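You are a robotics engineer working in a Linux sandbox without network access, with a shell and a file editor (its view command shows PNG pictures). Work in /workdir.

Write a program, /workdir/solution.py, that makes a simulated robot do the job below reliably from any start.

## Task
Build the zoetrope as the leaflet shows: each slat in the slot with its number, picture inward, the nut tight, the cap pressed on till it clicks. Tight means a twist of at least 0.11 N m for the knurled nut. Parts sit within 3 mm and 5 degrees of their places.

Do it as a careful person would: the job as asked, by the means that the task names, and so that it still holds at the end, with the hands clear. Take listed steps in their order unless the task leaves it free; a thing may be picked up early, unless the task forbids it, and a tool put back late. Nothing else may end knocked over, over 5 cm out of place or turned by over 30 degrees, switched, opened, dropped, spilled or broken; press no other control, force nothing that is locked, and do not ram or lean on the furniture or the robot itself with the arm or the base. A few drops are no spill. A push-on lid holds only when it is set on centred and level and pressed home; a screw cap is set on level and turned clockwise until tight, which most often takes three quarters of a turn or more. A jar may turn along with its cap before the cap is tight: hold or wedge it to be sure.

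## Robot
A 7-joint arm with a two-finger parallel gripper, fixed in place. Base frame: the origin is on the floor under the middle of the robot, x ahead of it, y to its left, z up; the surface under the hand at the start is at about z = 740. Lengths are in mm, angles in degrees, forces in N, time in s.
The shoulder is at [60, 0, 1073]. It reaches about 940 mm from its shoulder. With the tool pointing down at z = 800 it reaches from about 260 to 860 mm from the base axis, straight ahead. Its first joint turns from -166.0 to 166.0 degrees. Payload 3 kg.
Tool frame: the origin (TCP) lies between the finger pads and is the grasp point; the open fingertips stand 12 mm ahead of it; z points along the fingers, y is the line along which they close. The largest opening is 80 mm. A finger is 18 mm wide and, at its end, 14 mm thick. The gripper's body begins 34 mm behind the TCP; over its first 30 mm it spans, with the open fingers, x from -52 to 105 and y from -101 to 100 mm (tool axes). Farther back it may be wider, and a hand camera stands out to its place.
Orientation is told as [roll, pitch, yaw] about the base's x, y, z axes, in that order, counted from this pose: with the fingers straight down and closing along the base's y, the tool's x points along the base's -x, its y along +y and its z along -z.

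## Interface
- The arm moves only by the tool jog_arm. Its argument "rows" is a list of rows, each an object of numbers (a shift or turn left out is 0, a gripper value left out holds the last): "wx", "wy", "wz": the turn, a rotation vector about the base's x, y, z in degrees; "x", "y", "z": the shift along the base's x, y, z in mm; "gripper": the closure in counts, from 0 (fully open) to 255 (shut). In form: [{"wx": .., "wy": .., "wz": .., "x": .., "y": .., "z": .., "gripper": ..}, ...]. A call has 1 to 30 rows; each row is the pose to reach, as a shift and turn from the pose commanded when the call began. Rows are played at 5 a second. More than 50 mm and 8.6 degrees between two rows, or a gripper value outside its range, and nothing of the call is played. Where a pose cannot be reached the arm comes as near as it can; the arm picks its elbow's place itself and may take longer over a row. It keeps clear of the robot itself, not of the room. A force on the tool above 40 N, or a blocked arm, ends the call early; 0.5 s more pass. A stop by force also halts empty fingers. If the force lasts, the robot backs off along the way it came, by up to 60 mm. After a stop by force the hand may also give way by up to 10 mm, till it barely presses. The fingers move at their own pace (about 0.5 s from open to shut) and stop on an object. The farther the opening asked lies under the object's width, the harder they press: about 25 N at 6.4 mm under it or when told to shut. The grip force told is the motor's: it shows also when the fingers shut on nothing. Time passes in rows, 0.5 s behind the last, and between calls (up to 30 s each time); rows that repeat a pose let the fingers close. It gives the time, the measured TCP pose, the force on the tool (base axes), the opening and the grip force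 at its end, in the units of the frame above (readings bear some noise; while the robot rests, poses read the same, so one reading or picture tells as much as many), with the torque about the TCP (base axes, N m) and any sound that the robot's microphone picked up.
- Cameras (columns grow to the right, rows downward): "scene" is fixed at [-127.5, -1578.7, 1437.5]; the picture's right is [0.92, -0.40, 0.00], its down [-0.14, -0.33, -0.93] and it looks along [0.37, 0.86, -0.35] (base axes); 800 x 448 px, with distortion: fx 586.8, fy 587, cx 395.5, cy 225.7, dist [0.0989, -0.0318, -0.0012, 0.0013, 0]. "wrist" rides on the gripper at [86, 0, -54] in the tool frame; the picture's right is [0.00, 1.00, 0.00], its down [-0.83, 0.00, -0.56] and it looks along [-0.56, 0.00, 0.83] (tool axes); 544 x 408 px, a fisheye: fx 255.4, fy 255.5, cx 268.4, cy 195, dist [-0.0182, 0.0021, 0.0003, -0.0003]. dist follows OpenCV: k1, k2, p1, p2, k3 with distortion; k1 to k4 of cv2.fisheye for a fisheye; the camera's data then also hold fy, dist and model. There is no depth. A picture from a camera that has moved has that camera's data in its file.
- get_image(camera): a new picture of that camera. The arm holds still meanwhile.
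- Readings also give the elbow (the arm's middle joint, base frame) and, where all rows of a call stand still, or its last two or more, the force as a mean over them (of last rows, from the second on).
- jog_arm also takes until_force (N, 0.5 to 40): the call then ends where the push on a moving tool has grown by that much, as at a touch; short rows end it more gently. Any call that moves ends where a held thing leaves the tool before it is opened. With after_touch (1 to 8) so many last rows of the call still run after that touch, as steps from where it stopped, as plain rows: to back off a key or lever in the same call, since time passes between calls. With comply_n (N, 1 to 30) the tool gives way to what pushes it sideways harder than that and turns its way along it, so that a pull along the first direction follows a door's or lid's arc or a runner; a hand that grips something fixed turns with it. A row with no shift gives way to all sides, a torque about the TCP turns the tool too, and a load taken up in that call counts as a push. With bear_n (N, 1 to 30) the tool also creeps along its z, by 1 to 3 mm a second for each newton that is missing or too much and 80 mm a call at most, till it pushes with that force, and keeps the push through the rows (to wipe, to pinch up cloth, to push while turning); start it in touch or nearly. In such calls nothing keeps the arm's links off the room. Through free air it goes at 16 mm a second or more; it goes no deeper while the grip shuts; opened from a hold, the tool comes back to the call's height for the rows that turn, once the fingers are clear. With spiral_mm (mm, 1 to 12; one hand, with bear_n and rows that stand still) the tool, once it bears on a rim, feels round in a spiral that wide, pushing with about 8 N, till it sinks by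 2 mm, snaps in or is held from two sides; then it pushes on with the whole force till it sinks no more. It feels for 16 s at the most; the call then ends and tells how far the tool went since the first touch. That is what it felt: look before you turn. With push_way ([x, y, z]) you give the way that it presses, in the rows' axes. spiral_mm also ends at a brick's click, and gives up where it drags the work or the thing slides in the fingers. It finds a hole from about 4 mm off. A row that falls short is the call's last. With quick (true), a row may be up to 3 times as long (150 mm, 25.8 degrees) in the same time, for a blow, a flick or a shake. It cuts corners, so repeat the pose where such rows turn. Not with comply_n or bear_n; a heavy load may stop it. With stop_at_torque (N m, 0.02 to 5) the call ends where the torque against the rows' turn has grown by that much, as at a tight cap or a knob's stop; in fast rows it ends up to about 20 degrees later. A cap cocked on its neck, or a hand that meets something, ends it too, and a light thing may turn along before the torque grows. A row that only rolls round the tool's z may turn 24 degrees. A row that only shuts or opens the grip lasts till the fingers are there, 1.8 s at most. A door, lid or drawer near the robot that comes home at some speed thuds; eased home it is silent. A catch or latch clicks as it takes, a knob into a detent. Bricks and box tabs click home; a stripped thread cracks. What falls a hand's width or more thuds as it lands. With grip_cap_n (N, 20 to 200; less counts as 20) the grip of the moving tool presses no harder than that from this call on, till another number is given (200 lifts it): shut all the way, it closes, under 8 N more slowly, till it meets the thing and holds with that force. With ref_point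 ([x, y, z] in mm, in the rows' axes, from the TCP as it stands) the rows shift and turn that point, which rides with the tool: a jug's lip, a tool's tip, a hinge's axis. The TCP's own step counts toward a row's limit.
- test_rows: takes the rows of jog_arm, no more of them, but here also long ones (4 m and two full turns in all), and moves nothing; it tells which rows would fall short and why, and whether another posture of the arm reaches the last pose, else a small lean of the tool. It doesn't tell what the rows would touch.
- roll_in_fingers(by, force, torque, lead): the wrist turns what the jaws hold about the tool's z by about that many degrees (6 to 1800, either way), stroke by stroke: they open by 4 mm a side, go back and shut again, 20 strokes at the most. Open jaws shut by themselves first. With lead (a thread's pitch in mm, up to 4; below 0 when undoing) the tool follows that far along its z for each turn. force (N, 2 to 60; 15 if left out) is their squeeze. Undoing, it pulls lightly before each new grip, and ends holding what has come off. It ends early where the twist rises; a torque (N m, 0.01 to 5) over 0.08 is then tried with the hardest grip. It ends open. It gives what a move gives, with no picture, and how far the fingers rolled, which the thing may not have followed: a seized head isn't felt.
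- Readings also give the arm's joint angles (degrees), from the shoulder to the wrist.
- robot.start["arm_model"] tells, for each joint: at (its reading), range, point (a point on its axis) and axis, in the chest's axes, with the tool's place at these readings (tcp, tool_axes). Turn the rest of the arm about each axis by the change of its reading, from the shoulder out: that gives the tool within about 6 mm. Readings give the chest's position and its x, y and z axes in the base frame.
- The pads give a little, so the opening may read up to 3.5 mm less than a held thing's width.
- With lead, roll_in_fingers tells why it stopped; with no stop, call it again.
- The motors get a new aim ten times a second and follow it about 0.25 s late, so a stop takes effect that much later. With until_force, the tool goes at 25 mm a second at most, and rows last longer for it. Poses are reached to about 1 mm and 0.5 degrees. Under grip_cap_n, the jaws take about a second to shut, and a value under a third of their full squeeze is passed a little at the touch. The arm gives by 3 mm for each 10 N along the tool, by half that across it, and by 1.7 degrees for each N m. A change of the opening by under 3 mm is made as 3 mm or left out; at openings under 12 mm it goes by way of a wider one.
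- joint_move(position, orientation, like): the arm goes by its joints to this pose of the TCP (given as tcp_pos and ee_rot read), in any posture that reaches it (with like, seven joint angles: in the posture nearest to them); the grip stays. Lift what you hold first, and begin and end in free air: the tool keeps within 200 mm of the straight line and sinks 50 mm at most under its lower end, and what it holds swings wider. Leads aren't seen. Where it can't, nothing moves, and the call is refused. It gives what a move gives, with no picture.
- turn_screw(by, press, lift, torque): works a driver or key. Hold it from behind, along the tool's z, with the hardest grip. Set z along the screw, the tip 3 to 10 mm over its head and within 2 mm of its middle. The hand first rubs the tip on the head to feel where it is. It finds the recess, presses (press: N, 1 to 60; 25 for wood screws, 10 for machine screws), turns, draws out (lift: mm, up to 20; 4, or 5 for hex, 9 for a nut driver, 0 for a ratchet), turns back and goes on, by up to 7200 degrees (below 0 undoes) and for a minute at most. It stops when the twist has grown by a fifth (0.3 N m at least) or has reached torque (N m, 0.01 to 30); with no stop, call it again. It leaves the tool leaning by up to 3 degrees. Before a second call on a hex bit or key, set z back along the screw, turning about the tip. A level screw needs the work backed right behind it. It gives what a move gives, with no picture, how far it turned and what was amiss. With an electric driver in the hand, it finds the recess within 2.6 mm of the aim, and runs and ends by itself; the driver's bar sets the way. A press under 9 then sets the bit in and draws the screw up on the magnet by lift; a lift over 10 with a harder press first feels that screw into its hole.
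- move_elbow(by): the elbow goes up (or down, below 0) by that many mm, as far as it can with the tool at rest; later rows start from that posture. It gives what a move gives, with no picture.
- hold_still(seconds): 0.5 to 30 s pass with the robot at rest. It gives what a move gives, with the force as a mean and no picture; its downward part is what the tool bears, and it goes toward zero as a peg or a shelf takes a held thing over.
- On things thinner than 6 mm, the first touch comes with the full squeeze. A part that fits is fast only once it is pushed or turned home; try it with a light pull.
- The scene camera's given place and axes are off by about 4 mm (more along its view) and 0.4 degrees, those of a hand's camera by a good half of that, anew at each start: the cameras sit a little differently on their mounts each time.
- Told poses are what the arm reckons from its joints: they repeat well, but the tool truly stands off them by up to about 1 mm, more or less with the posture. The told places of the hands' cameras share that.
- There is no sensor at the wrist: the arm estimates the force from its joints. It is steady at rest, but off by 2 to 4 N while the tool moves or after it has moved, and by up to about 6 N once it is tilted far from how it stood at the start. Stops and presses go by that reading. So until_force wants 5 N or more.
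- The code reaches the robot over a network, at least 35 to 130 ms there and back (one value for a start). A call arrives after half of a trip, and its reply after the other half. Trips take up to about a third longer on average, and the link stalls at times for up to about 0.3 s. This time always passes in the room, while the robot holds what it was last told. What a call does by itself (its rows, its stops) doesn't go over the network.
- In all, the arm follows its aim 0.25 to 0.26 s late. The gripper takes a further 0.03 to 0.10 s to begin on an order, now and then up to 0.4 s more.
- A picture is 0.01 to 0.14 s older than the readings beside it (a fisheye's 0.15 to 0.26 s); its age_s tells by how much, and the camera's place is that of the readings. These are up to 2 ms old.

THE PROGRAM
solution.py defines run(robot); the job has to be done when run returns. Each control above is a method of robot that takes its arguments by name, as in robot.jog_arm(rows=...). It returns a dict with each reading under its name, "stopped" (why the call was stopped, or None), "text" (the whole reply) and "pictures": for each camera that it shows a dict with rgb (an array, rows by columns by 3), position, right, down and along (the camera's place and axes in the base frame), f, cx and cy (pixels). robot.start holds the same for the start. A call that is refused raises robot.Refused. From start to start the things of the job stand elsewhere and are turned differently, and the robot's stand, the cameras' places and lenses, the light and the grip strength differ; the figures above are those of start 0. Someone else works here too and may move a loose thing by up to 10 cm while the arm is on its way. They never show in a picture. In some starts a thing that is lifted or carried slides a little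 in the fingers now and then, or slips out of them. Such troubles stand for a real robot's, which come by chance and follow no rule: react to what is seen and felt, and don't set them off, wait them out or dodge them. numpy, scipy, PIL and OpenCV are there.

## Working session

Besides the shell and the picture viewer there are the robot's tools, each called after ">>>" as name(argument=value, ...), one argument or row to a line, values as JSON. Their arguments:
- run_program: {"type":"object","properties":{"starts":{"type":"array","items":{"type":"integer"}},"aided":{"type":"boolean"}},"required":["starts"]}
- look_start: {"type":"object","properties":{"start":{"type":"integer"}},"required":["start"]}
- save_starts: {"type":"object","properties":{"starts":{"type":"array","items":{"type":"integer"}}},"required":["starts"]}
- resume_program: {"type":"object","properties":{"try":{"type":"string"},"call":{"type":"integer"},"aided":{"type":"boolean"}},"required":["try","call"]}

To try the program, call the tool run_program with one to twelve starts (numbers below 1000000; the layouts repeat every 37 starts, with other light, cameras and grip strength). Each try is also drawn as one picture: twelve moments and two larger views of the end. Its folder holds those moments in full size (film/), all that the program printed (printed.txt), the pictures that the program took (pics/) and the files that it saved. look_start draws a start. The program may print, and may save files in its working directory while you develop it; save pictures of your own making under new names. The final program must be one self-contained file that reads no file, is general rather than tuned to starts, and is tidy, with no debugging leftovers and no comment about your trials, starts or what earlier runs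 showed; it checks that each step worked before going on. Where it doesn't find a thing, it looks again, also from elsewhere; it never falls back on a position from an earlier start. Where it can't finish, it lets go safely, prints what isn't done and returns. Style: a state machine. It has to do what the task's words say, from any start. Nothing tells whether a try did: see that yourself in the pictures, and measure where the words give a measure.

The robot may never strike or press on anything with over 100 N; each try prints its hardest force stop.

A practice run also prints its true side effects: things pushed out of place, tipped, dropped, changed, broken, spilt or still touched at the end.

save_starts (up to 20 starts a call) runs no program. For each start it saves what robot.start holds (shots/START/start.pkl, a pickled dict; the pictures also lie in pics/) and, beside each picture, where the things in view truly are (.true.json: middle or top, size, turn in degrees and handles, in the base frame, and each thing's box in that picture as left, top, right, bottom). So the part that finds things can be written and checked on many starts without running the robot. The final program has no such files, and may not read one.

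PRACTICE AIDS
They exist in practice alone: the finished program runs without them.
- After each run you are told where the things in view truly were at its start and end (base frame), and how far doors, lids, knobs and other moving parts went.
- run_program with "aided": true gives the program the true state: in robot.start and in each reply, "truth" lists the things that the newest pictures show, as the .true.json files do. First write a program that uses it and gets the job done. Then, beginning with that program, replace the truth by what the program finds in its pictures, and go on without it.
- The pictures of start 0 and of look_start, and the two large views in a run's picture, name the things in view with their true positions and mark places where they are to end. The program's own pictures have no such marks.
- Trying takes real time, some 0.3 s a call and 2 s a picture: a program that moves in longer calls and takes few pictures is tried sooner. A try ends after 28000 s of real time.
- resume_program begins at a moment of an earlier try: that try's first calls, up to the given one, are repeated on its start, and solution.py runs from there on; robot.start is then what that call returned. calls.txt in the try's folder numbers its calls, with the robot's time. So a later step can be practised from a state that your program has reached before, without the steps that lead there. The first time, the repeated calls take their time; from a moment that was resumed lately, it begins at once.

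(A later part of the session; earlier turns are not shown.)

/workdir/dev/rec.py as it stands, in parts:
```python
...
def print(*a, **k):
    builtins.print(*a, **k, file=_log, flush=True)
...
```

```bash
cd /workdir && cat src_old/80_job.py dev/rec.py dev/y2.py dev/off.py
```

```text
# ---------------------------------------------------------------- ways to take hold

YAWS = np.arange(0, 360, 15.0)
SLAT_GRIP = SLAT_HEIGHT - 8
HOOP_GRIP = 17


def part_grips(part, place, table):
    """Grips across a round part; leaning ones reach farther and nearer."""
    opening = 2 * part.radius + 16
    for yaw, lean in product(YAWS, (0, 10, -10, 20, 28, 36)):
        axes = tool_axes(yaw, lean)
        height = max(part.grip, box_depth(finger_boxes(opening), axes) + 1.5)
        yield Grip(at(place, table + height), axes, opening, 40 * (lean != 0) + abs(lean))


def slat_grip(pose, side, lean):
    """A grip on the faces of an upright slat, with the camera to one side, leaning in the slat's plane."""
    return Grip(pose[:3] + SLAT_GRIP * UP, tool_axes(pose[3] + 90 * side, lean), 22, abs(lean))


def pinch_grips(pose):
    """Grips on the very top of a seated slat, which may lean across it."""
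    for side, roll in product((1, -1), (0, 10, -10, 20, -20, 28, -28)):
        axes = tool_axes(pose[3] + 90 * side, 0, roll)
        yield Grip(pose[:3] + (SLAT_HEIGHT - 3) * UP - 8 * axes[:, 2], axes, 24, 2 * abs(roll))


def hoop_grips(place, table):
    for out, side in product(YAWS, (1, -1)):
        yield Grip(at(place + (HOOP_INNER + HOOP_OUTER) / 2 * heading(out), table + HOOP_GRIP), tool_axes(out + 90 * side), 34)


def is_upright(axes):
    return axes[2, 2] < -0.995


# ---------------------------------------------------------------- the job

class State(Enum):
    SURVEY = auto()
    CHOOSE = auto()
    FETCH_PART = auto()
    BRING_NEARER = auto()
    THREAD_PART = auto()
    TIGHTEN_NUT = auto()
    PRESS_CAP = auto()
    FETCH_SLAT = auto()
    SEAT_SLAT = auto()
    TURN_DRUM = auto()
    STRAIGHTEN = auto()
    FETCH_HOOP = auto()
    SEAT_HOOP = auto()
    INSPECT = auto()
    RECOVER = auto()
    DONE = auto()


class Job:
    """The state machine: each state is a method of its name that returns the next state."""

    def __init__(self, robot):
        self.arm, self.bench = Arm(robot), Bench()
        self.pilot = Pilot(self.arm, self.bench)
        self.scout = Scout(self.arm, self.bench, self.pilot)
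        self.surveys = 0
        self.held = None
        self.style = None

    def run(self):
        state = State.SURVEY
        while state is not State.DONE:
            state = self.step(state)

    def step(self, state):
        return getattr(self, state.name.lower())()

    @property
    def part(self):
        return PARTS[len(self.bench.stack)]

    @property
    def number(self):
        return min(set(range(1, 13)) - self.bench.seated)

    def survey(self):
        self.surveys += 1
        self.scout.survey(17 * (1 - self.surveys % 2))
        return State.CHOOSE

    def choose(self):
        if len(self.bench.stack) < len(PARTS):
            return State.FETCH_PART
        return State.FETCH_SLAT if len(self.bench.seated) < 12 else State.STRAIGHTEN

    # Holding and letting go

    def take(self, grip, width, middle, half, drop):
        """Goes down to a grip, shuts the fingers on a thing of this width, and lifts it a little."""
        arm = self.arm
        arm.line(at(grip.place, arm.aim[2]), grip.axes, grip.opening)
        if arm.touch_down(grip.place[2], 12, step=5):
            raise Setback("the fingers met something on their way down")
        arm.line(grip.place, rest=1)
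        arm.fingers(0)
        if not -4.5 < arm.gap - width < 2.5:
            raise Setback(f"the fingers shut to {arm.gap:.1f} mm instead of {width} mm")
        offset = middle - arm.place
        self.held = offset @ arm.axes
        self.pilot.load = arm.axes.T, np.array([[*(offset[0] + [-half, half]), *(offset[1] + [-half, half]), -drop, 10]])
        arm.lift(24, step=8)
        self.check_hold()

    def check_hold(self):
        if self.arm.gap < 2.5:
            raise Setback("the fingers hold nothing")

    def release(self, opening, rise, rows=3, step=8.0):
        self.arm.fingers(opening, rows)
        self.held = self.pilot.load = None
        self.arm.lift(rise, step=step)

    def feel_in(self, bottom, enough, force, shifts):
        """Lowers what is held towards a height; where it lands too high, tries again a little to the sides."""
        arm = self.arm
        middle = arm.aim
        for shift in shifts:
            arm.line(at(middle + arm.aim_axes @ [*shift, 0], arm.aim[2]), step=3, rest=2)
            touched = arm.touch_down(bottom, force)
            self.check_hold()
            if not touched or arm.place[2] < enough:
                return
            arm.lift(4)
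        raise Setback("it does not go in")

    # The parts on the spindle

    def fetch_part(self):
        arm, bench, part = self.arm, self.bench, self.part
        if part is not DISK and part not in bench.loose:
            raise Lost(f"the {part.name} has not been seen")
        spot = lambda: bench.drum[:3] if part is DISK else bench.loose[part]
        planned = spot()
        grip = self.pilot.choose(self.near_first(part_grips(part, planned, bench.table)), part, rises=(0, 45))
        if grip is None:
            raise GiveUp(f"there is no way to take hold of the {part.name}")
        self.pilot.travel(grip.raised(45), part)
        if not self.scout.refind(part, [arm.look()], 30):
            self.scout.search(part, planned)
            return State.FETCH_PART
        if apart(spot(), planned) > 5:
            return State.FETCH_PART
        grip.place = at(spot(), grip.place[2])
        self.take(grip, 2 * part.radius, at(spot(), bench.table), DISK_RADIUS if part is DISK else part.radius,
                  grip.place[2] - bench.table)
        self.held[1] = 0
        self.style = grip
        return State.THREAD_PART if is_upright(grip.axes) else State.BRING_NEARER

    def near_first(self, grips):
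        """The same grips, with a small cost for turning the hand."""
        return [replace(grip, cost=grip.cost + np.linalg.norm(turn_between(self.arm.aim_axes, grip.axes)) / 60)
                for grip in grips]

    def bring_nearer(self):
        """Sets a part that could only be taken leaning down where it can be taken upright."""
        arm, bench, pilot, part = self.arm, self.bench, self.pilot, self.part
        radius = DISK_RADIUS if part is DISK else part.radius
        solids = bench.solids(part)
        grid, margin = (layer[::5, ::5] for layer in bench.bare)
        reach = np.linalg.norm((grid - arm.chain.shoulder)[..., :2], axis=-1)
        spots = grid[(margin > 45) & (reach > 370) & (reach < 740)]
        for spot in sorted(spots, key=lambda place: apart(place, arm.place)):
            if np.linalg.norm((solids - spot)[:, :2], axis=1).min() < radius + 55:
                continue
            spins = (turn([0, 0, spin]) for spin in range(-180, 180, 30))
            down = pilot.choose(self.near_first(replace(self.style, place=at(spot, self.style.place[2] + 0.7),
                                                        axes=spin @ self.style.axes) for spin in spins), part, (0, 45))
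            again = down and pilot.choose(list(part_grips(part, spot, bench.table)), part, (0, 45))
            if again and is_upright(again.axes):
                break
        else:
            raise GiveUp(f"there is no free place for the {part.name}")
        pilot.travel(down.raised(14), part)
        self.check_hold()
        arm.touch_down(down.place[2], 8)
        self.release(down.opening, 45)
        if part is DISK:
            bench.drum[:2] = spot[:2]
        else:
            bench.loose[part] = at(spot, bench.table + part.height)
        return State.FETCH_PART

    def over_spindle(self, axes, gap):
        return at(self.bench.foot, self.bench.table + SPINDLE_TOP + gap) - axes @ self.held

    def thread_part(self):
        arm, bench, part = self.arm, self.bench, self.part
        grips = [Grip(self.over_spindle(tool_axes(yaw), 14), tool_axes(yaw), 2 * part.radius + 14) for yaw in YAWS]
        for grip in grips:
            spin = turn_between(self.style.axes, grip.axes)[2]
            grip.cost = -8 * self.easy_slats(spin) if part is DISK else abs(wrap(bearing_of(grip.axes[:, 0]) - arm.chain.azimuth(bench.foot) - 180 - 45)) / 10
        hover = self.pilot.choose([grip.raised(-35) for grip in grips], part, rises=(-30, 0, 35))
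        if hover is None:
            raise GiveUp("the spindle is out of reach")
        self.pilot.travel(hover.raised(35), part)
        view = arm.look()
        self.check_hold()
        if part is not DISK and not self.find_spindle([view]):
            raise Setback("the foot is not where it was")
        self.note_in_hand(view)
        arm.line(self.over_spindle(hover.axes, 3), step=6)
        below = -(hover.axes @ self.held)[2]
        rest = bench.stack_level(part) + below
        if part is CAP:
            return State.PRESS_CAP
        if part is NUT:
            self.feel_in(rest, bench.table + SPINDLE_TOP + below - 8, 8, SEARCH)
            return State.TIGHTEN_NUT
        bottom = max(rest + 1.5, bench.table + SPINDLE_TOP - 32)
        self.feel_in(bottom, bottom + 3, 10, SEARCH)
        self.release(hover.opening, bench.table + SPINDLE_TOP + 40 - arm.aim[2], step=15)
        if part is DISK:
            bench.drum[:3] = at(bench.foot, bench.stack_level(DISK) + DISK_FLOOR)
        bench.loose.pop(part, None)
        bench.stack.append(part)
        self.find_spindle([arm.look()])
        return State.CHOOSE

    def note_in_hand(self, view):
        pass

    def find_spindle(self, views):
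        if DISK not in self.bench.stack:
            return self.scout.refind("foot", views, 20)
        found = self.scout.refind(DISK, views, 20)
        if found:
            self.bench.foot = at(self.bench.drum, self.bench.foot[2])
        return found

    def tighten_nut(self):
        arm, bench = self.arm, self.bench
        for _ in range(5):
            reply = arm.call("roll_in_fingers", by=720, force=15, torque=0.16, lead=1.0)
            if "rose to the torque" in reply["text"]:
                break
        else:
            raise Setback("the nut does not get tight")
        arm.line(at(bench.foot, arm.aim[2]))
        arm.fingers(0)
        before = arm.moment[2]
        for _ in range(4):
            arm.line(arm.aim, turn([0, 0, -2.5]) @ arm.aim_axes, rest=2)
            arm.settle()
            print("twist", arm.moment[2] - before, arm.moment, arm.place)
            if arm.moment[2] - before > 0.22:
                break
        self.release(2 * NUT.radius + 14, 50)
        bench.loose.pop(NUT, None)
        bench.stack.append(NUT)
        self.find_spindle([arm.look()])
        return State.CHOOSE

    def press_cap(self):
        arm, bench = self.arm, self.bench
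        below = -(arm.aim_axes @ self.held)[2]
        home = bench.table + SPINDLE_TOP - 9 + below
        self.feel_in(home - 3, home + 4, 8, SEARCH)
        for _ in range(14):
            arm.play(arm.rows_to(arm.aim - 1.2 * UP, rest=2))
            if "snap" in arm.reply["text"] or "click" in arm.reply["text"]:
                break
        else:
            raise Setback("the cap does not click")
        print("cap", arm.place, arm.force)
        arm.line(at(arm.aim, arm.place[2]))
        self.release(2 * CAP.radius + 14, 40)
        bench.loose.pop(CAP, None)
        bench.stack.append(CAP)
        self.find_spindle([arm.look()])
        return State.CHOOSE

    # The slats

    def slat_styles(self, number):
        """The sides and leans with which a slat can be taken from its rack, best first."""
        rack, index = self.bench.rack_of(number)
        return [(side, lean) for lean, side in product((0, 10, -10, 20, 28), (1, -1))
                if self.pilot.choose([slat_grip(rack.slot(index), side, lean)], number, rises=(0, 110))]

    def slat_style(self, number, styles, slot):
        return next((style for style in styles if self.pilot.reaches(slat_grip(slot, *style), (0, 25))), None)

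    def easy_slats(self, turned, most=12):
        """How many of the next slats could go in one after another with the drum turned by this much."""
        bench = self.bench
        drum = np.r_[at(bench.foot, bench.stack_level(DISK) + DISK_FLOOR), bench.drum[3] + turned]
        for count, number in enumerate(range(self.number, 13)):
            if not all(self.slat_style(number, self.styles(number), slot_pose(drum, number, spin)) for spin in (-5, 5)):
                return count
        return 13 - self.number

    def styles(self, number):
        cache = self.__dict__.setdefault("_styles", {})
        if (number, self.number) not in cache:
            cache[number, self.number] = self.slat_styles(number)
        return cache[number, self.number]

    def fetch_slat(self):
        arm, bench, number = self.arm, self.bench, self.number
        styles = self.slat_styles(number)
        if not styles:
            raise GiveUp(f"slat {number} is out of reach")
        style = self.slat_style(number, styles, bench.slot(number))
        if style is None:
            return State.TURN_DRUM
        rack, index = bench.rack_of(number)
        grip, front = slat_grip(rack.slot(index), *style), heading(rack.pose[3])
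        stands = [Grip(grip.place + 90 * front + rise * UP, grip.axes, grip.opening, rise / 10) for rise in (45, 75, 105, 135)]
        stand = self.pilot.choose(stands)
        if stand is None:
            raise GiveUp(f"there is no place from which to look at slat {number}")
        self.pilot.travel(stand)
        pose = self.scout.check_slat(arm.look(), number)
        if pose is None:
            raise Lost(f"slat {number} is not where it was")
        grip = slat_grip(pose, *style)
        self.pilot.travel(grip.raised(30), number)
        self.style = style
        self.take(grip, SLAT_THICK, pose[:3], SLAT_WIDTH / 2, SLAT_GRIP)
        self.held[1] = 0
        rack.numbers[index] = 0
        return State.SEAT_SLAT

    def over_slot(self, gap):
        slot = self.bench.slot(self.number)
        grip = slat_grip(slot, *self.style)
        return replace(grip, place=slot[:3] + gap * UP - grip.axes @ self.held)

    def seat_slat(self):
        arm, bench = self.arm, self.bench
        rim = DISK_RIM - DISK_FLOOR
        self.pilot.travel(self.over_slot(rim + 10))
        view = arm.look()
        self.check_hold()
        if not self.find_spindle([view]):
            raise Setback("the drum is not where it was")
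        self.note_in_hand(view)
        above = self.over_slot(rim + 4)
        arm.line(above.place, above.axes, step=4, swing=2)
        floor = self.over_slot(0).place[2]
        self.feel_in(floor + 3, floor + 4.5, 7, SLOT_SEARCH)
        arm.line(at(arm.aim, floor + 0.5), step=1, rest=3)
        if arm.place[2] > floor + 2.5:
            raise Setback("the slat does not go down")
        self.release(8.5, 24, rows=8, step=6)
        bench.seated.add(self.number)
        return State.CHOOSE

    def turn_drum(self):
        """Turns the drum by a seated slat, so that the next slots come within reach."""
        gains = sorted(((self.easy_slats(by) - abs(by) / 100, by) for by in range(-165, 166, 15) if by), reverse=True)
        for gain, by in gains:
            if self.easy_slats(by) and self.turn_by(by):
                return State.CHOOSE
        raise GiveUp("the drum cannot be turned as the next slat needs it")

    def turn_by(self, by):
        arm, bench, pilot = self.arm, self.bench, self.pilot
        arc = lambda number, side, step: [slat_grip(bench.slot(number, angle), side, 0)
                                          for angle in np.linspace(0, by, int(abs(by) / step) + 2)]
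        for number, side in product(sorted(bench.seated, reverse=True), (1, -1)):
            grips = arc(number, side, 10)
            if all(pilot.reaches(grip) for grip in grips) and all(pilot.choose([grip], number) for grip in grips[:1]):
                break
        else:
            return False
        pilot.travel(grips[0].raised(35))
        if not self.find_spindle([arm.look()]):
            raise Setback("the drum is not where it was")
        grips = arc(number, side, 3)
        arm.line(grips[0].raised(25).place, grips[0].axes)
        arm.line(grips[0].place, step=8, rest=1)
        arm.fingers(0)
        self.check_hold()
        arm.follow([(grip.place, grip.axes) for grip in grips + 2 * grips[-1:]])
        self.release(8.5, 24, rows=8, step=6)
        bench.drum[3] += by
        arm.lift(25)
        self.find_spindle([arm.look()])
        return True

    def drum_views(self):
        views = self.scout.look_over(self.bench.drum[:3], 260, (90, -90))
        if not self.find_spindle(views):
            raise Setback("the drum is not where it was")
        return views

    def straighten(self):
        """Pinches the tops of slats that lean, since the hoop only goes over upright ones."""
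        arm, bench = self.arm, self.bench
        leans = slat_leans(self.drum_views(), bench.drum)
        print("leans", leans)
        if np.isnan(leans).any():
            raise Setback("a slat does not show in the drum")
        crooked = [int(k) + 1 for k in np.flatnonzero(abs(leans) > 2)]
        for number in crooked:
            grip = self.pilot.choose(self.near_first(pinch_grips(bench.slot(number))), number, rises=(0, 30))
            if grip is None:
                if not any(self.turn_by(by) for by in (90, -90, 60, -60)):
                    raise GiveUp(f"slat {number} is out of reach")
                break
            self.pilot.travel(grip.raised(25))
            arm.line(grip.place, step=10, rest=1)
            slant = np.arccos(-grip.axes[2, 2])
            arm.fingers(6.2 * np.cos(slant) + 6 * np.sin(slant), 8)
            arm.lift(12, step=4)
        return State.STRAIGHTEN if crooked else State.FETCH_HOOP

    # The hoop

    def fetch_hoop(self):
        arm, bench = self.arm, self.bench
        planned = bench.hoop
        grip = self.pilot.choose(self.near_first(hoop_grips(planned, bench.table)), "hoop", rises=(0, 80))
        if grip is None:
            raise GiveUp("there is no way to take hold of the hoop")
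        self.pilot.travel(grip.raised(80), "hoop")
        if not self.scout.refind("hoop", [arm.look()], 30):
            self.scout.search("hoop", planned)
            return State.FETCH_HOOP
        if apart(bench.hoop, planned) > 5:
            return State.FETCH_HOOP
        grip.place = grip.place + at(bench.hoop - planned, 0)
        self.take(grip, HOOP_OUTER - HOOP_INNER, bench.hoop, HOOP_SKIRT, HOOP_GRIP + 15)
        self.style = grip
        return State.SEAT_HOOP

    def seat_hoop(self):
        arm, bench = self.arm, self.bench
        top = at(bench.drum, bench.drum[2] + SLAT_HEIGHT + 3)
        grips = [Grip(top + 24 * UP - tool_axes(yaw) @ self.held, tool_axes(yaw), 24) for yaw in YAWS]
        for grip in grips:
            grip.cost = abs(apart(grip.place, arm.chain.shoulder) - 540) / 20
        self.pilot.travel(self.pilot.choose(self.near_first(grips), "hoop", rises=(-24, 0)), "hoop")
        expected = top + 24 * UP
        for gap in (19, 15):
            view = arm.look()
            self.check_hold()
            self.find_spindle([view])
            fit = fit_outline([view], hoop_outline, [*expected, 0, 0], [10, 10, 10, 5, 5], 7)
            print("hoop in hand", fit.x, fit.share())
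            level = turn([-fit.x[3], -fit.x[4], 0])
            expected = at(bench.drum, top[2] + gap)
            arm.line(expected + level @ (arm.aim - fit.x[:3]), level @ arm.aim_axes, step=3, swing=1, rest=2)
        arm.lift(2.8 - 15, step=1.5, rest=2)
        self.release(24, 40, rows=5)
        bench.hoop = top
        return State.INSPECT

    def inspect(self):
        bench = self.bench
        views = self.drum_views()
        fit = fit_outline(views, hoop_outline, [*bench.hoop + 3 * UP, 0, 0], [10, 10, 10, 5, 5], 7)
        print("final", fit.x - np.r_[bench.hoop, 0, 0], fit.share(), slat_leans(views, bench.drum))
        return State.DONE


SEARCH = [(0, 0), (0.9, 0), (-0.9, 0), (0, 0.9), (0, -0.9), (1.8, 0), (-1.8, 0), (1.2, 1.2), (-1.2, -1.2), (1.2, -1.2), (-1.2, 1.2)]
SLOT_SEARCH = [(0, 0), (1.5, 0), (-1.5, 0), (0, 1.2), (0, -1.2), (3, 0), (-3, 0)]




# ---- dev only
import pickle, time, traceback, builtins, os
np.set_printoptions(precision=1, suppress=True, linewidth=200)
_log = open('log.txt', 'a')
def print(*a, **k):
    builtins.print(*a, **k, file=_log, flush=True)
class Rec:
    count = 0; truth = []; calls = 0; own = 0; budget = 1600
class OutOfBudget(BaseException): pass
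class Proxy:
    """Counts calls, logs stops and sounds."""
    def __init__(self, robot): self._r = robot; self.start = robot.start; self.Refused = robot.Refused
    def __getattr__(self, name):
        def call(**k):
            Rec.calls += 1; Rec.own += 1
            if Rec.own > Rec.budget: raise OutOfBudget()
            o = getattr(self._r, name)(**k)
            text = o.get('text', '')
            heard = [l for l in text.split('\n') if 'heard' in l]
            if heard or (o.get('stopped') and 'until_force' not in k) or 'hold nothing' in text:
                print('   !', Rec.calls, name, 't=%.0f' % o['t'], o['tcp_pos'], o['finger_gap'], (o.get('stopped') or '')[:150], [h[-80:] for h in heard])
            return o
        return call
Part.__reduce__ = lambda self: self.name.upper()
def _rec_look(self):
    self.settle()
    o = self.robot.get_image(camera="wrist")
    Rec.truth = o.get('truth', [])
    pic = o['pictures']['wrist']
    pickle.dump(dict(pic=pic, p=self.place, R=self.axes, gap=self.gap, errors=self.errors, truth=Rec.truth), open('p%03d.pkl' % Rec.count, 'wb'))
    Rec.count += 1
    return View(Shot(pic, self.place, self.axes, self.gap), self.errors)
Arm.look = _rec_look
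def tr(name):
    return [t for t in Rec.truth if name in t['name']]
def dump_state(job):
    b = dict(job.bench.__dict__)
    b['loose'] = {p.name: v for p, v in b['loose'].items()}; b['stack'] = len(b['stack']); b['racks'] = [(r.pose, list(r.numbers)) for r in b['racks']]
    if os.path.exists('bare.pkl'): b.pop('bare')
    else: pickle.dump(b.pop('bare'), open('bare.pkl', 'wb'))
    pickle.dump(dict(bench=b, errors=job.arm.errors), open('state_%04d.pkl' % Rec.calls, 'wb'))
def resume(robot, run, call):
    d = pickle.load(open('/workdir/runs/%s/state_%04d.pkl' % (run, call), 'rb'))
    first = pickle.load(open('/workdir/runs/%s/start.pkl' % run, 'rb'))
    p = Proxy(robot); p.start = {**first, **{k: v for k, v in robot.start.items() if k != 'arm_model'}}
    job = Job(p); b = job.bench; b.__dict__.update(d['bench']); job.arm.errors = d['errors']
    b.bare = pickle.load(open('/workdir/runs/%s/bare.pkl' % run, 'rb'))
    b.loose = {q: b.loose[q.name] for q in PARTS if q.name in b.loose}; b.stack = list(PARTS[:b.stack]); b.racks = [Rack(*r) for r in b.racks]
    Rec.calls = call; pickle.dump(first, open('start.pkl', 'wb'))
    return job
def fresh(robot):
    pickle.dump({k: v for k, v in robot.start.items() if k not in ('pictures', 'truth')}, open('start.pkl', 'wb'))
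    return Job(Proxy(robot))
def tr(name):
    return [t for t in Rec.truth if name in t['name']]
def note_in_hand(self, view):
    arm, bench = self.arm, self.bench
    if len(bench.stack) < 6:
        part = self.part
        top = arm.place + arm.axes @ self.held + part.height * UP
        a = fit_outline([view], partial(part_outline, part), [*top, 0, 0], [5, 5, .01, .01, .01], 4)
        b = fit_outline([view], partial(part_outline, part), [*top, 0, 0], [5, 5, 5, 8, 8], 4)
        t = tr(part.name)
        print('   hand', part.name, self.held, 'gap', arm.gap, 'fix', (a.x[:3] - top) @ arm.axes, '%.2f' % a.share(), 'free', (b.x[:3] - top) @ arm.axes, b.x[3:], '%.2f' % b.share(),
              'true', [((t['centre'] + part.height / 2 * UP - top) @ arm.axes, t.get('tilt')) for t in t], 'foot', bench.foot[:2])
    else:
        mid = arm.place + arm.axes @ self.held + 48 * UP
        t = min(tr('slat'), key=lambda t: np.linalg.norm(t['centre'] - mid), default=None)
        print('   hand', self.number, self.style, self.held, 'gap', arm.gap, 'true', t and ((t['centre'] - mid) @ arm.axes, t.get('tilt')), 'drum', bench.drum)
Job.note_in_hand = note_in_hand
_step = Job.step
def step(self, state):
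    if state is State.CHOOSE: dump_state(self)
    else: print('%s t=%.0f p=%d c=%d' % (state.name, self.arm.reply['t'], Rec.count, Rec.calls))
    return _step(self, state)
Job.step = step
_td = Arm.touch_down
def td(self, z, force, step=2.0):
    r = _td(self, z, force, step)
    if r: print('   touch', self.place, 'aim z %.1f' % z, self.force, self.reply['stopped'][:40] if self.reply['stopped'] else None)
    return r
Arm.touch_down = td
def run(robot):
    job = fresh(robot)
    try:
        job.run()
    except (Setback, GiveUp) as e:
        print('FAILED', repr(e), job.arm.place, job.arm.gap, 'p', Rec.count)
        if isinstance(e, Setback):
            job.arm.settle(2); job.arm.look(); job.arm.play(job.arm.rows_to(job.arm.place + 100 * UP)); job.arm.look(); print([(t['name'][-6:], t['centre'], t.get('tilt')) for t in Rec.truth if t.get('tilt')])
import sys; sys.path.insert(0,'/workdir/dev')
from sol import *
from vu import load, save, mont, plane
import glob, os, pickle, time
np.set_printoptions(precision=2, suppress=True, linewidth=170)
E0 = np.r_[np.load('/workdir/tmp/m0b.npy')[:6], -0.67, 0.03, 0]
def S(f):
    d = load(f); return Shot(d['pic'], np.array(d['p']), d['R'], d['gap'])
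def V(f, e=None):
    if not f.startswith('/'):
        run, name = f.split('/'); f = '%s/%s.pkl' % (glob.glob('/workdir/runs/%s*' % run)[0], name)
    d = load(f)
    return View(S(f), d.get('errors', E0) if e is None else e)
def draw(v, outline, fit, i=0, s=1.5, crop=None):
    im = cv2.resize(v.shot.picture['rgb'], None, fx=s, fy=s, interpolation=cv2.INTER_CUBIC)
    P = (v.pixels(outline(fit.x, v.origin)[0]) + .5) * s - .5
    for p, a, g in zip(P, fit.seen[i], fit.met[i]):
        if a: cv2.circle(im, tuple(p.round().astype(int)), 1, (0, 255, 0) if g else (0, 0, 255), -1)
    if crop:
        c = P.mean(0).astype(int); im = np.pad(im, ((crop, crop), (crop, crop), (0, 0)))[max(c[1], 0):c[1] + 2 * crop, max(c[0], 0):c[0] + 2 * crop]
    return im
def out(ims, cols, f='a'): save('/workdir/tmp/%s.png' % f, mont(ims, cols))
T = load('/workdir/data/T.pkl')
def true(s, n):
    k = [k for k in T[s] if n in k]
    return T[s][k[0]] if k else []
def cal(s):
    f = '/workdir/data/%d/cal.pkl' % s
    if not os.path.exists(f):
        fs = sorted(glob.glob('/workdir/data/%d/c?.pkl' % s))
        if len(fs) < 6: return np.zeros(9), 740.0
        e, t, r = calibrate([S(x) for x in fs], np.array(true(s, 'disk')[0]['centre']), 740.0)
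        print('cal', s, e, t, r)
        pickle.dump((e, t), open(f, 'wb'))
    return load(f)
def surv(s):
    e, t = cal(s)
    return [View(S(f), e) for f in ['/workdir/data/%d/s%d.pkl' % (s, k) for k in range(11)] if os.path.exists(f)], t
def P(run, i, e=None):
    """run like '033_start0'; picture i"""
    d = load('/workdir/runs/%s/p%03d.pkl' % (run, i))
    v = View(Shot(d['pic'], np.array(d['p']), d['R'], d['gap']), d['errors'] if e is None else e); v.truth = d['truth']
    return v
class FakeRobot:
    def __init__(self, s): self.start = load('/workdir/shots/%d/start.pkl' % (s % 37))
def offline(run, table=739.5):
    """Survey replayed from the pictures of a run."""
    s = int(run.split('start')[1])
    arm = Arm(FakeRobot(s)); bench = Bench(); pilot = Pilot(arm, bench); scout = Scout(arm, bench, pilot)
    arm.errors = load('/workdir/runs/%s/p015.pkl' % run)['errors']; bench.table = table
    vs = [P(run, i, arm.errors) for i in range(22)]
    bench.drum = np.r_[spot_disk(scout.plan(vs[:7], arm.chain.shoulder, DISK_FLOOR, 850, 4))[0], 0]; bench.wood = wood_tone(vs[:7], bench.drum, table)
    scout.find_drum(vs[7:15], 30); scout.find_foot(vs[:7], arm.chain.shoulder, 850)
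    return arm, bench, pilot, scout, vs
def truths(vs):
    t = {}
    for v in vs:
        for x in v.truth: t.setdefault(x['name'], {})[tuple(x['centre'])] = x
    return t
```

View /workdir/start0/pics/000_scene.png

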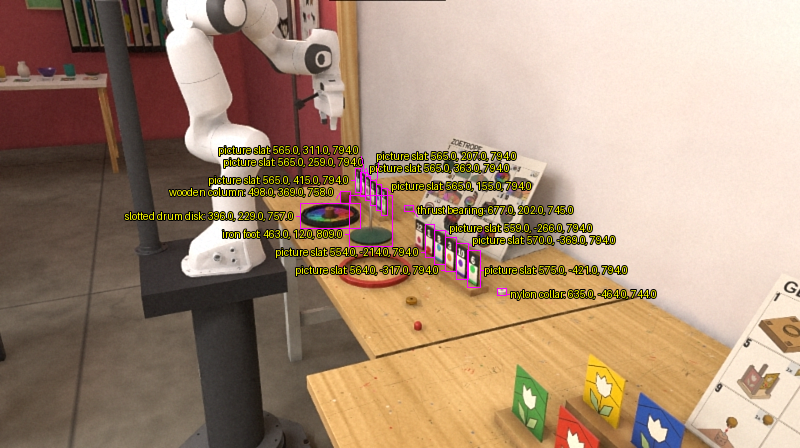

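```bash
cd /workdir && ls runs | tail -12; ls runs/036_start7 | head -30; for d in runs/036_start*; do echo $d $(stat -c %y $d/start.pkl) $(stat -c %y $d/printed.txt) $(wc -l < $d/calls.txt); done; df -h /workdir | tail -1; cat dev/vu.py; ls data data/0
```

```text
033_start24
034_start0
035_start0
036_start0
036_start10
036_start12
036_start13
036_start2
036_start5
036_start7
036_start8
037_start6
bare.pkl
calls.txt
film
film.png
log.txt
p000.pkl
p001.pkl
p002.pkl
p003.pkl
p004.pkl
p005.pkl
p006.pkl
p007.pkl
p008.pkl
p009.pkl
p010.pkl
p011.pkl
p012.pkl
p013.pkl
p014.pkl
p015.pkl
p016.pkl
p017.pkl
p018.pkl
p019.pkl
p020.pkl
p021.pkl
p022.pkl
p023.pkl
p024.pkl
runs/036_start0 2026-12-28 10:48:10.567904765 +0000 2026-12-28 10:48:08.681170590 +0000 191
runs/036_start10 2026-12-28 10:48:10.560013810 +0000 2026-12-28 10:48:08.933879033 +0000 65
runs/036_start12 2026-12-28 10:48:19.939768659 +0000 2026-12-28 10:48:19.061186663 +0000 309
runs/036_start13 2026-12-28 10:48:22.143337764 +0000 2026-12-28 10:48:21.279709876 +0000 481
runs/036_start2 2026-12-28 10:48:10.983883299 +0000 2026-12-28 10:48:09.315710413 +0000 32107
runs/036_start5 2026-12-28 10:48:20.148007555 +0000 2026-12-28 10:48:19.269164457 +0000 65
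runs/036_start7 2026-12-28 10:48:11.080375479 +0000 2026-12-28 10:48:09.304791047 +0000 1517
runs/036_start8 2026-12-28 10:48:22.075353174 +0000 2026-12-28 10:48:21.071709885 +0000 66
/dev/vda        252G  3.7G   78G   5% /
import pickle,cv2,numpy as np
def load(f): return pickle.load(open(f,'rb'))
def Kof(p): return np.array([[p['f'],0,p['cx']],[0,p['fy'],p['cy']],[0,0,1.]])
def proj(p,X):
    X=np.asarray(X,float); d=X-p['position']
    x=d@p['right'];y=d@p['down'];z=d@p['along']
    r=np.hypot(x,y)+1e-9; th=np.arctan2(r,z); k=p['dist']
    td=th*(1+k[0]*th**2+k[1]*th**4+k[2]*th**6+k[3]*th**8)
    return np.stack([p['cx']+p['f']*td*x/r,p['cy']+p['fy']*td*y/r],-1)
def ray(p,uv):
    uv=np.asarray(uv,float); x=(uv[...,0]-p['cx'])/p['f']; y=(uv[...,1]-p['cy'])/p['fy']
    td=np.hypot(x,y)+1e-12; th=td.copy(); k=p['dist']
    for _ in range(6): th=td/(1+k[0]*th**2+k[1]*th**4+k[2]*th**6+k[3]*th**8)
    s=np.sin(th)/td
    return (x*s)[...,None]*p['right']+(y*s)[...,None]*p['down']+np.cos(th)[...,None]*p['along']
def onz(p,uv,z):
    d=ray(p,uv); return p['position']+d*((z-p['position'][2])/d[...,2])[...,None]
def plane(p,o,u,v,W,H,interp=cv2.INTER_CUBIC):
    j,i=np.meshgrid(np.arange(W),np.arange(H))
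    X=np.asarray(o,float)+j[...,None]*np.asarray(u,float)+i[...,None]*np.asarray(v,float)
    m=proj(p,X).astype(np.float32)
    return cv2.remap(p['rgb'],m[...,0],m[...,1],interp)
def pin(p,f=700,W=1400,H=1000,flip=True):
    s=-1 if flip else 1
    o=p['position']+p['along']*f-s*p['right']*W/2-s*p['down']*H/2
    return plane(p,o,s*p['right'],s*p['down'],W,H)
def save(f,im,s=1):
    if s!=1: im=cv2.resize(im,None,fx=s,fy=s,interpolation=cv2.INTER_CUBIC)
    cv2.imwrite(f,im[:,:,::-1] if im.ndim==3 else im)
def mont(ims,cols):
    h=max(i.shape[0] for i in ims); w=max(i.shape[1] for i in ims)
    rows=(len(ims)+cols-1)//cols
    M=np.zeros((rows*h,cols*w,3),np.uint8)
    for i,im in enumerate(ims):
        if im.ndim==2: im=np.dstack([im]*3)
        M[i//cols*h:i//cols*h+im.shape[0],i%cols*w:i%cols*w+im.shape[1]]=im
    return M
data:
0
1
10
11
12
13
14
15
16
17
18
19
2
20
21
22
23
24
25
26
27
28
29
3
30
31
32
33
34
35
36
4
5
6
7
8
9
T.pkl

data/0:
bench.pkl
c0.pkl
c1.pkl
c2.pkl
c3.pkl
c4.pkl
c5.pkl
c6.pkl
c7.pkl
cal.pkl
calls.txt
film
film.png
pics
printed.txt
s0.pkl
s1.pkl
s10.pkl
s2.pkl
s3.pkl
s4.pkl
s5.pkl
s6.pkl
s7.pkl
s8.pkl
s9.pkl
solution.py
```

```bash
cd /workdir && ls tmp | head -60; ls runs | head -30; grep -h hand runs/036_start{0,12,13}/log.txt | cut -c1-230 | head -40
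```

```text
a.png
b.png
c.png
l0.png
l1.png
l2.png
l3.png
m0.npy
m0b.npy
m_scene_0.png
m_scene_12.png
m_wrist_0.png
m_wrist_12.png
v1.png
x0.npy
002_start1
004_start0
005_start0
006_start0
006_start1
006_start2
006_start24
007_start10
007_start11
007_start12
007_start13
007_start3
007_start4
007_start5
007_start6
007_start7
007_start8
007_start9
008_start14
008_start15
008_start16
008_start17
008_start18
008_start19
008_start20
008_start21
008_start22
008_start23
008_start25
009_start26
   hand column [ 0.   0.  24.3] gap 35.9 fix [-1.2 -0.   0. ] 0.86 free [-4.  -0.1  1.4] [0.4 0.9] 0.96 true [(array([ 0.7,  0.6, -0.7]), 1)] foot [463.3  12.5]
   hand bearing [ 0.2  0.  14.1] gap 28.6 fix [-1.1  0.3 -0. ] 0.83 free [-0.5  0.3 -0.3] [ 0.8 -2.5] 0.89 true [(array([ 0.1,  0.5, -1.2]), 0)] foot [463.1  12.4]
   hand disk [ 0.1  0.  28.6] gap 31.7 fix [-0.1  0.2  0. ] 0.74 free [ 2.1  0.1 -1.1] [ 0.4 -2.2] 0.80 true [(array([ 0.6, -0.2, -0.1]), 0)] foot [463.   12.3]
   hand collar [ 0.1  0.  13.7] gap 22.6 fix [-1.5  0.3 -0. ] 0.98 free [-2.8  0.3  0.8] [-0.8  0.8] 0.98 true [(array([-0.1,  0.1, -0.9]), 0)] foot [462.9  12.5]
   hand column [ 0.2  0.  24.3] gap 35.7 fix [0.3 0.4 0. ] 0.60 free [-4.7  0.2  2.5] [-0.6 -0.2] 0.92 true [(array([-1.1, -0.1, -0.2]), 0)] foot [374.5 321.5]
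   hand bearing [-0.   0.  13.8] gap 28.9 fix [0.5 0.4 0. ] 0.96 free [ 1.3  0.4 -0.6] [-0.8  0.4] 0.96 true [(array([-0.5, -0.7, -0.2]), 0)] foot [374.4 321.3]
   hand disk [ 0.   0.  27.8] gap 31.9 fix [-0.   0.3 -0. ] 0.90 free [ 1.7  0.6 -2. ] [ 0.1 -4.5] 0.76 true [(array([-1. ,  0.7, -0.7]), 0)] foot [374.2 321.4]
   hand collar [-0.1  0.  13.8] gap 22.8 fix [-0.3  0.4 -0. ] 0.95 free [-2.3  0.4  1.2] [-1.7  0.3] 0.95 true [(array([-1. ,  0.1, -0.3]), 0)] foot [374.4 321.6]
   hand nut [ 0.   0.  13.6] gap 27.4 fix [-0.5  0.4 -0. ] 0.61 free [ 2.   0.5 -1.6] [ 3.4 -0.5] 0.76 true [] foot [374.3 321.5]
   hand cap [-0.1  0.  16.2] gap 16.7 fix [-0.3  0.7 -0. ] 0.71 free [-2.8  0.4  2.2] [-0.4  0.7] 0.95 true [] foot [374.1 321.6]
   hand 1 (1, 0) [-0.4  0.  88.4] gap 4.9 true (array([-0.2,  0.2, -0.5]), 0) drum [374.5 321.6 813.6 314.8]
   hand column [-0.1  0.  24.3] gap 35.9 fix [-0.4  0.1  0. ] 0.85 free [-4.1 -0.1  1.8] [-0.5 -0. ] 0.96 true [(array([-0.8, -0.1, -0.7]), 0)] foot [455.  306.3]
   hand bearing [ 0.1  0.  13.6] gap 29.2 fix [-0.6 -0.1 -0. ] 1.00 free [ 0.  -0.1 -0.3] [ 0.3 -0.5] 0.98 true [(array([-1.5,  0.2, -0.3]), 0)] foot [455.2 306.4]
   hand disk [ 0.2  0.  28.4] gap 31.5 fix [-0.7  0.4 -0. ] 0.71 free [ 2.5  0.3 -2.2] [-0.9 -4.5] 0.69 true [(array([ 0.3,  0.7, -1.4]), 0)] foot [455.3 306.6]
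   hand collar [-0.   0.  13.7] gap 23.0 fix [-0.3  0.3  0. ] 0.98 free [-1.8  0.2  1. ] [-1.5 -0.9] 0.93 true [(array([-0.5,  0.5, -0.9]), 0)] foot [454.9 306.5]
   hand nut [-0.1  0.  14.2] gap 26.9 fix [-0.6  0.2  0. ] 0.67 free [-1.4  0.2  0.5] [-1.7  0.8] 0.85 true [(array([-0.4,  0.4, -0.7]), 1)] foot [454.9 306.4]
   hand cap [ 0.1  0.  16.1] gap 16.8 fix [-1.   0.2  0. ] 0.95 free [-1.   0.5 -0.1] [-1.7 -0.8] 0.95 true [] foot [454.6 306.2]
   hand 1 (1, 0) [-0.3  0.  88.8] gap 4.8 true (array([-0.9,  1.2, -0.7]), 0) drum [454.6 306.3 813.6 142.5]
   hand 2 (-1, 0) [ 0.3  0.  87.9] gap 5.1 true (array([-1.3, -0.8, -0.7]), 0) drum [455.2 306.2 813.6 142.4]
   hand 3 (1, 0) [-0.1  0.  88.3] gap 5.1 true (array([ 0.5,  0.8, -1. ]), 0) drum [455.  306.4 813.6 142.4]
   hand 4 (1, 0) [ 0.1  0.  88.3] gap 5.1 true (array([ 0.9,  0.3, -0.8]), 0) drum [455.1 307.1 813.6 142.3]
   hand 5 (1, 0) [ 0.4  0.  88.6] gap 5.1 true (array([ 1.1, -0.4, -0.4]), 0) drum [455.  306.8 813.6 142.1]
   hand 6 (-1, 0) [-0.   0.  88.3] gap 5.1 true (array([-2.3,  0.7, -0.4]), 0) drum [454.9 306.3 813.6 142. ]
   hand 7 (-1, 0) [-0.2  0.  88.3] gap 5.1 true (array([-1.1,  1.1, -0.5]), 0) drum [455.2 306.3 813.6 142.4]
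   hand 8 (1, 0) [ 0.   0.  88.2] gap 5.1 true (array([ 0.6, -0.4, -0.8]), 0) drum [455.5 306.  813.6 142.4]
   hand 9 (1, 0) [-0.2  0.  88.5] gap 5.1 true (array([-0.7, -0.2, -1.1]), 0) drum [455.2 305.8 813.6 142.8]
   hand 10 (1, 0) [-0.1  0.  88.3] gap 5.1 true (array([-0.7, -0.2, -0.2]), 0) drum [455.3 305.7 813.6 142.8]
```

```bash
cd /workdir && python3 -c "
import cv2
ims=[cv2.imread('tmp/l%d.png'%i) for i in range(4)]
print([i.shape for i in ims])"; ls runs/005_start0 runs/004_start0 | head -70
```

```text
[(1100, 1500, 3), (1100, 1500, 3), (1100, 1500, 3), (1100, 1500, 3)]
runs/004_start0:
calls.txt
film
film.png
l0.pkl
l1.pkl
l2.pkl
l3.pkl
pics
printed.txt
solution.py
v0.pkl
v1.pkl

runs/005_start0:
bear0.pkl
calls.txt
cap0.pkl
col0.pkl
collar0.pkl
disk0.pkl
disk1.pkl
disk2.pkl
film
film.png
foot0.pkl
foot1.pkl
foot2.pkl
g100.pkl
g200.pkl
g255.pkl
hoop0.pkl
hoop1.pkl
nut0.pkl
nut1.pkl
pics
printed.txt
slat0.pkl
slat1.pkl
slat2.pkl
slat3.pkl
slat4.pkl
solution.py
```

View /workdir/tmp/l1.png

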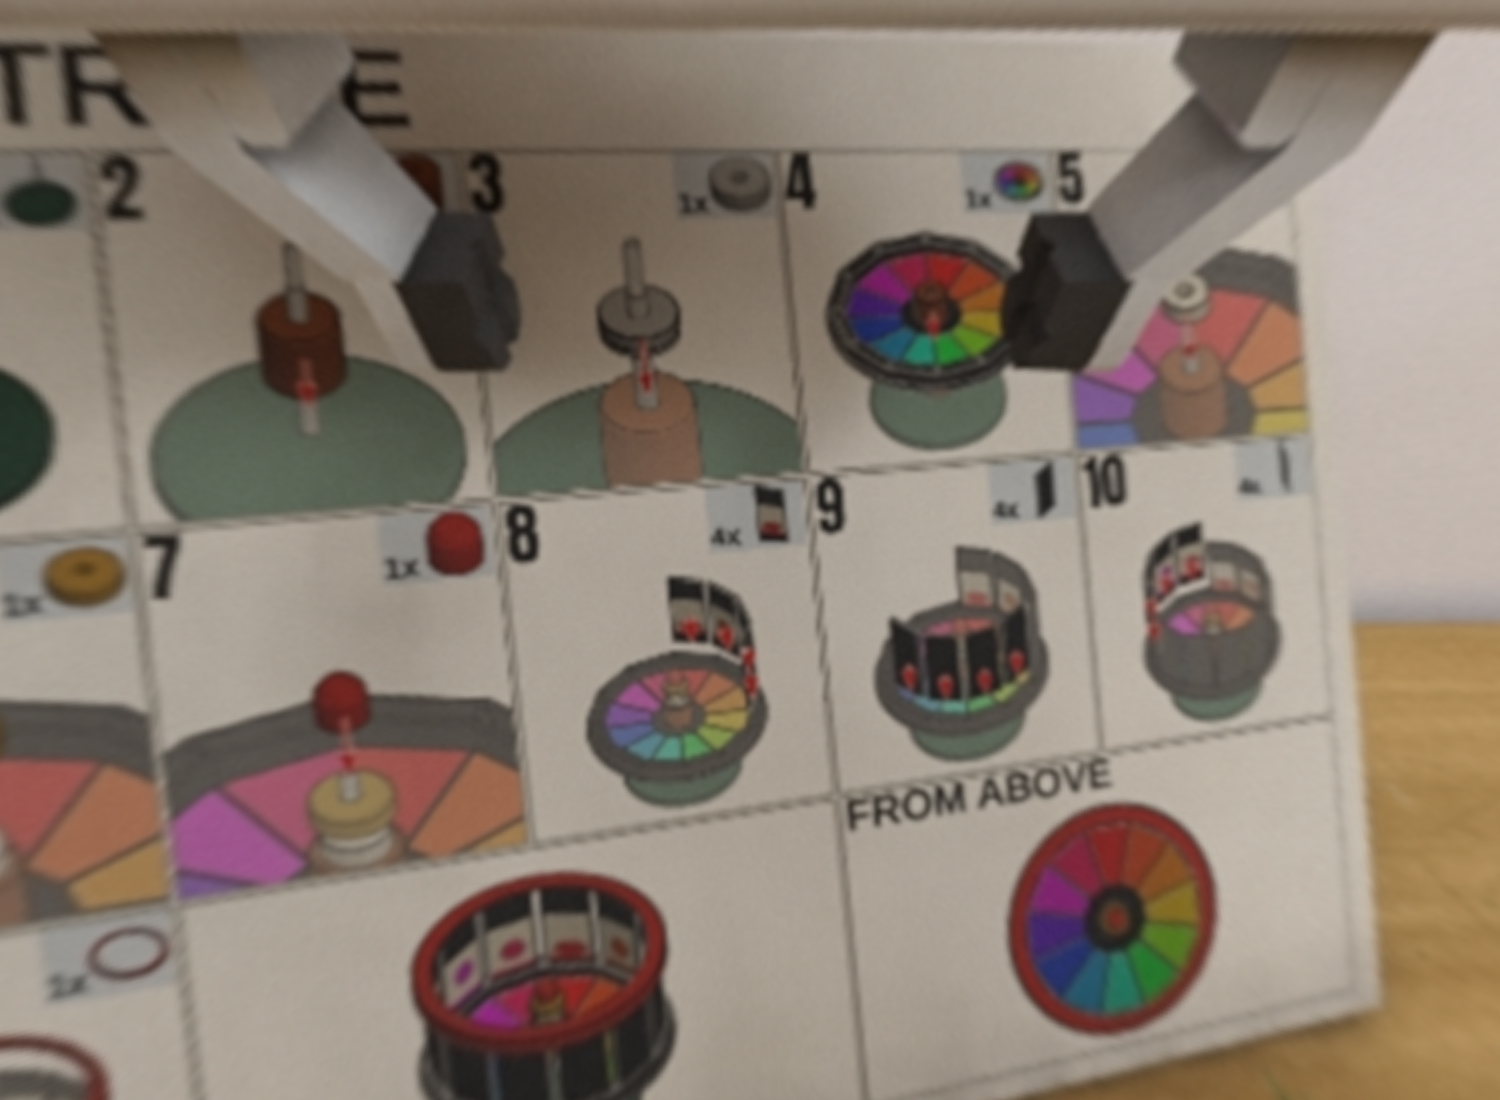

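```bash
cd /workdir && cat dev/y4.py; cut -c1-260 runs/037_start6/log.txt | head -30; cat dev/t12.py
```

```text
def run(robot):
    Rec.budget = 500
    job = fresh(robot); arm, bench, pilot, scout = job.arm, job.bench, job.pilot, job.scout
    def show(tag):
        print(tag, 'p', Rec.count, [(t['name'][-6:], t['centre'], t['yaw'], t.get('tilt')) for t in Rec.truth if t.get('tilt') or 'holder' in t['name']])
    try:
        job.survey(); dump_state(job)
        rack, i = bench.rack_of(3); print('rack', rack.pose)
        g = pilot.choose([slat_grip(rack.slot(i), s, 0) for s in (1, -1)], 3)
        pilot.travel(g.raised(30), 3); arm.line(g.place, step=8, rest=1); arm.fingers(0); print('gap', arm.gap, arm.force)
        d = 25 * heading(rack.pose[3]) + 25 * heading(rack.pose[3] + 90)
        for k in range(5):
            ok = arm.play(arm.rows_to(arm.aim + d / 5, step=2.5), until_force=15); print(ok, arm.place - g.place, arm.force)
            if not ok: break
        arm.fingers(14); arm.lift(40, step=8); rack.pose[:3] += at(arm.place - g.place, 0)
        v = scout.look_over(rack.pose[:3] + 60 * heading(rack.pose[3]), 230, (0,))[0]
        f = fit_outline([v], partial(rack_outline, range(6)), rack.pose, [8, 8, .01, 3], 7); print('expected', rack.pose, 'fit', f.x, f.share()); rack.pose = f.x; show('dragged')
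        print([(t['centre'], t['yaw']) for t in tr('slat')])
        hoop, drum = bench.hoop, bench.drum
        for n, where, z in ((6, None, 22), (10, hoop + 20 * heading(30), 150), (8, hoop + 130 * heading(200), 170), (11, None, 60), (7, drum[:3] + 130 * heading(170), 100)):
            rack, i = bench.rack_of(n)
            g = pilot.choose([slat_grip(rack.slot(i), s, l) for s in (1, -1) for l in (0, 10, -10)], n)
            pilot.travel(g.raised(30), n); job.take(g, 5, rack.slot(i)[:3], 20.5, 88); rack.numbers[i] = 0
            if where is None: arm.line(at(arm.aim + 3 * heading(rack.pose[3]), bench.table + z + 88))
            else: pilot.travel(pilot.choose([Grip(at(where, bench.table + z + 88), tool_axes(y), 22) for y in YAWS[::-1]]))
            arm.fingers(12); job.held = pilot.load = None; arm.settle(2); p = arm.place
            scout.look_over(p, 250, (60, -60, -180)); show('slat %d from %s' % (n, p))
    except Setback as e:
        print('FAILED', repr(e), arm.place)
rack [684.3 315.1 745.6 230. ]
gap 4.9 [-0.3  0.7  1.7]
True [ 0.2 -6.4  0.1] [0.5 1.1 0.3]
True [  0.9 -13.6   0.1] [-1.1  3.4  2. ]
True [  1.3 -21.1   0.3] [-1.1  2.4  1.6]
True [  2.  -28.2   0.4] [1.5 1.8 0.7]
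True [  2.3 -34.4   0.6] [-2.8  1.4  0. ]
expected [687.  279.9 745.6 230. ] fit [687.2 282.9 745.6 230.3] 0.8288770053475936
dragged p 23 [('e slat', [707.0, 266.0, 794.0], -40.0, 1), ('e slat', [786.0, 199.0, 794.0], -41.0, 4), ('e slat', [747.0, 233.0, 794.0], -41.0, 4)]
[([627.0, 333.0, 794.0], -41.0), ([392.0, 649.0, 794.0], -55.0), ([707.0, 266.0, 794.0], -40.0), ([451.0, 563.0, 794.0], -55.0), ([511.0, 478.0, 794.0], -55.0), ([786.0, 199.0, 794.0], -41.0), ([363.0, 691.0, 794.0], -55.0), ([667.0, 299.0, 794.0], -41.0), ([4
slat 6 from [785.2 197.9 849.5] p 26 [('e slat', [815.0, 242.0, 755.0], -35.0, 106), ('e slat', [749.0, 235.0, 794.0], -40.0, 4)]
   ! 130 jog_arm t=180 [623.2, 155.9, 977.6] 12.1  ['heard: thud']
slat 10 from [623.2 155.9 977.6] p 29 [('e slat', [815.0, 242.0, 755.0], -35.0, 105), ('e slat', [635.0, 203.0, 753.0], -17.0, 78)]
   ! 153 jog_arm t=217 [483.4, 100.7, 997.7] 12.1  ['heard: thud, thud']
   ! 154 hold_still t=220 [483.4, 100.7, 997.7] 12.1  ['heard: thud']
slat 8 from [483.4 100.7 997.7] p 32 [('e slat', [815.0, 242.0, 755.0], -35.0, 105), ('e slat', [-116.0, 303.0, 2.0], -86.0, 90), ('e slat', [635.0, 203.0, 753.0], -17.0, 78)]
slat 11 from [417.8 603.2 887.7] p 35 [('e slat', [392.0, 649.0, 794.0], -55.0, 3), ('e slat', [815.0, 242.0, 755.0], -35.0, 105), ('e slat', [363.0, 691.0, 794.0], -55.0, 4), ('e slat', [-116.0, 303.0, 2.0], -86.0, 90), ('e slat', [635.0, 203.0, 753.0], -17.0
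   ! 199 jog_arm t=289 [126.9, 508.3, 927.3] 12.1  ['heard: thud']
slat 7 from [126.9 508.3 927.3] p 38 [('e slat', [393.0, 649.0, 794.0], -55.0, 4), ('e slat', [815.0, 242.0, 755.0], -35.0, 105), ('e slat', [63.0, 525.0, 761.0], 76.0, 90), ('e slat', [-116.0, 303.0, 2.0], -86.0, 90), ('e slat', [635.0, 203.0, 753.0], -17.0, 
from t11 import *
for s in range(37):
    if not os.path.exists('/workdir/data/%d/bench.pkl' % s): continue
    job, b, pl = setup(s); upto(b, None); line = ''
    for n in range(1, 13):
        rack, i = b.rack_of(n); pose = rack.slot(i); sol = b.solids(n); res = []
        for lean in sorted((0, 8, -8, 16, -16, 22, -22, 28, -28, 34, 40, 46), key=abs):
            for side, off, h in product((1, -1), (0, 10, -10), (8, 3)):
                g = Grip(pose[:3] + (96 - h) * UP + off * heading(pose[3] + 90), tool_axes(pose[3] + 90 * side, lean), 20)
                r = pl.room(g, sol)
                if r > 0 and pl.reaches(g):
                    res.append((round(min(r, pl.link_room(pl.chain.solve(g.place, g.axes), sol))), side, lean, off, h))
            if res and max(res)[0] > 8: break
        if not res or max(res)[0] <= 8 or max(res)[2]:
            line += ' s%d r%d rel%d %s' % (n, apart(pose, (60, 0)), wrap(pose[3] - pl.chain.azimuth(pose[:3]) - 180), max(res, default=None))
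            if n in (12, 5): line += ' drum%s' % ((b.foot - pose[:3]) @ turn([0, 0, pose[3]]))[:2].round()
        rack.numbers[i] = 0; b.seated.add(n)
    print(s, 'foot r%d' % apart(b.foot, (60, 0)), line, flush=True)
```

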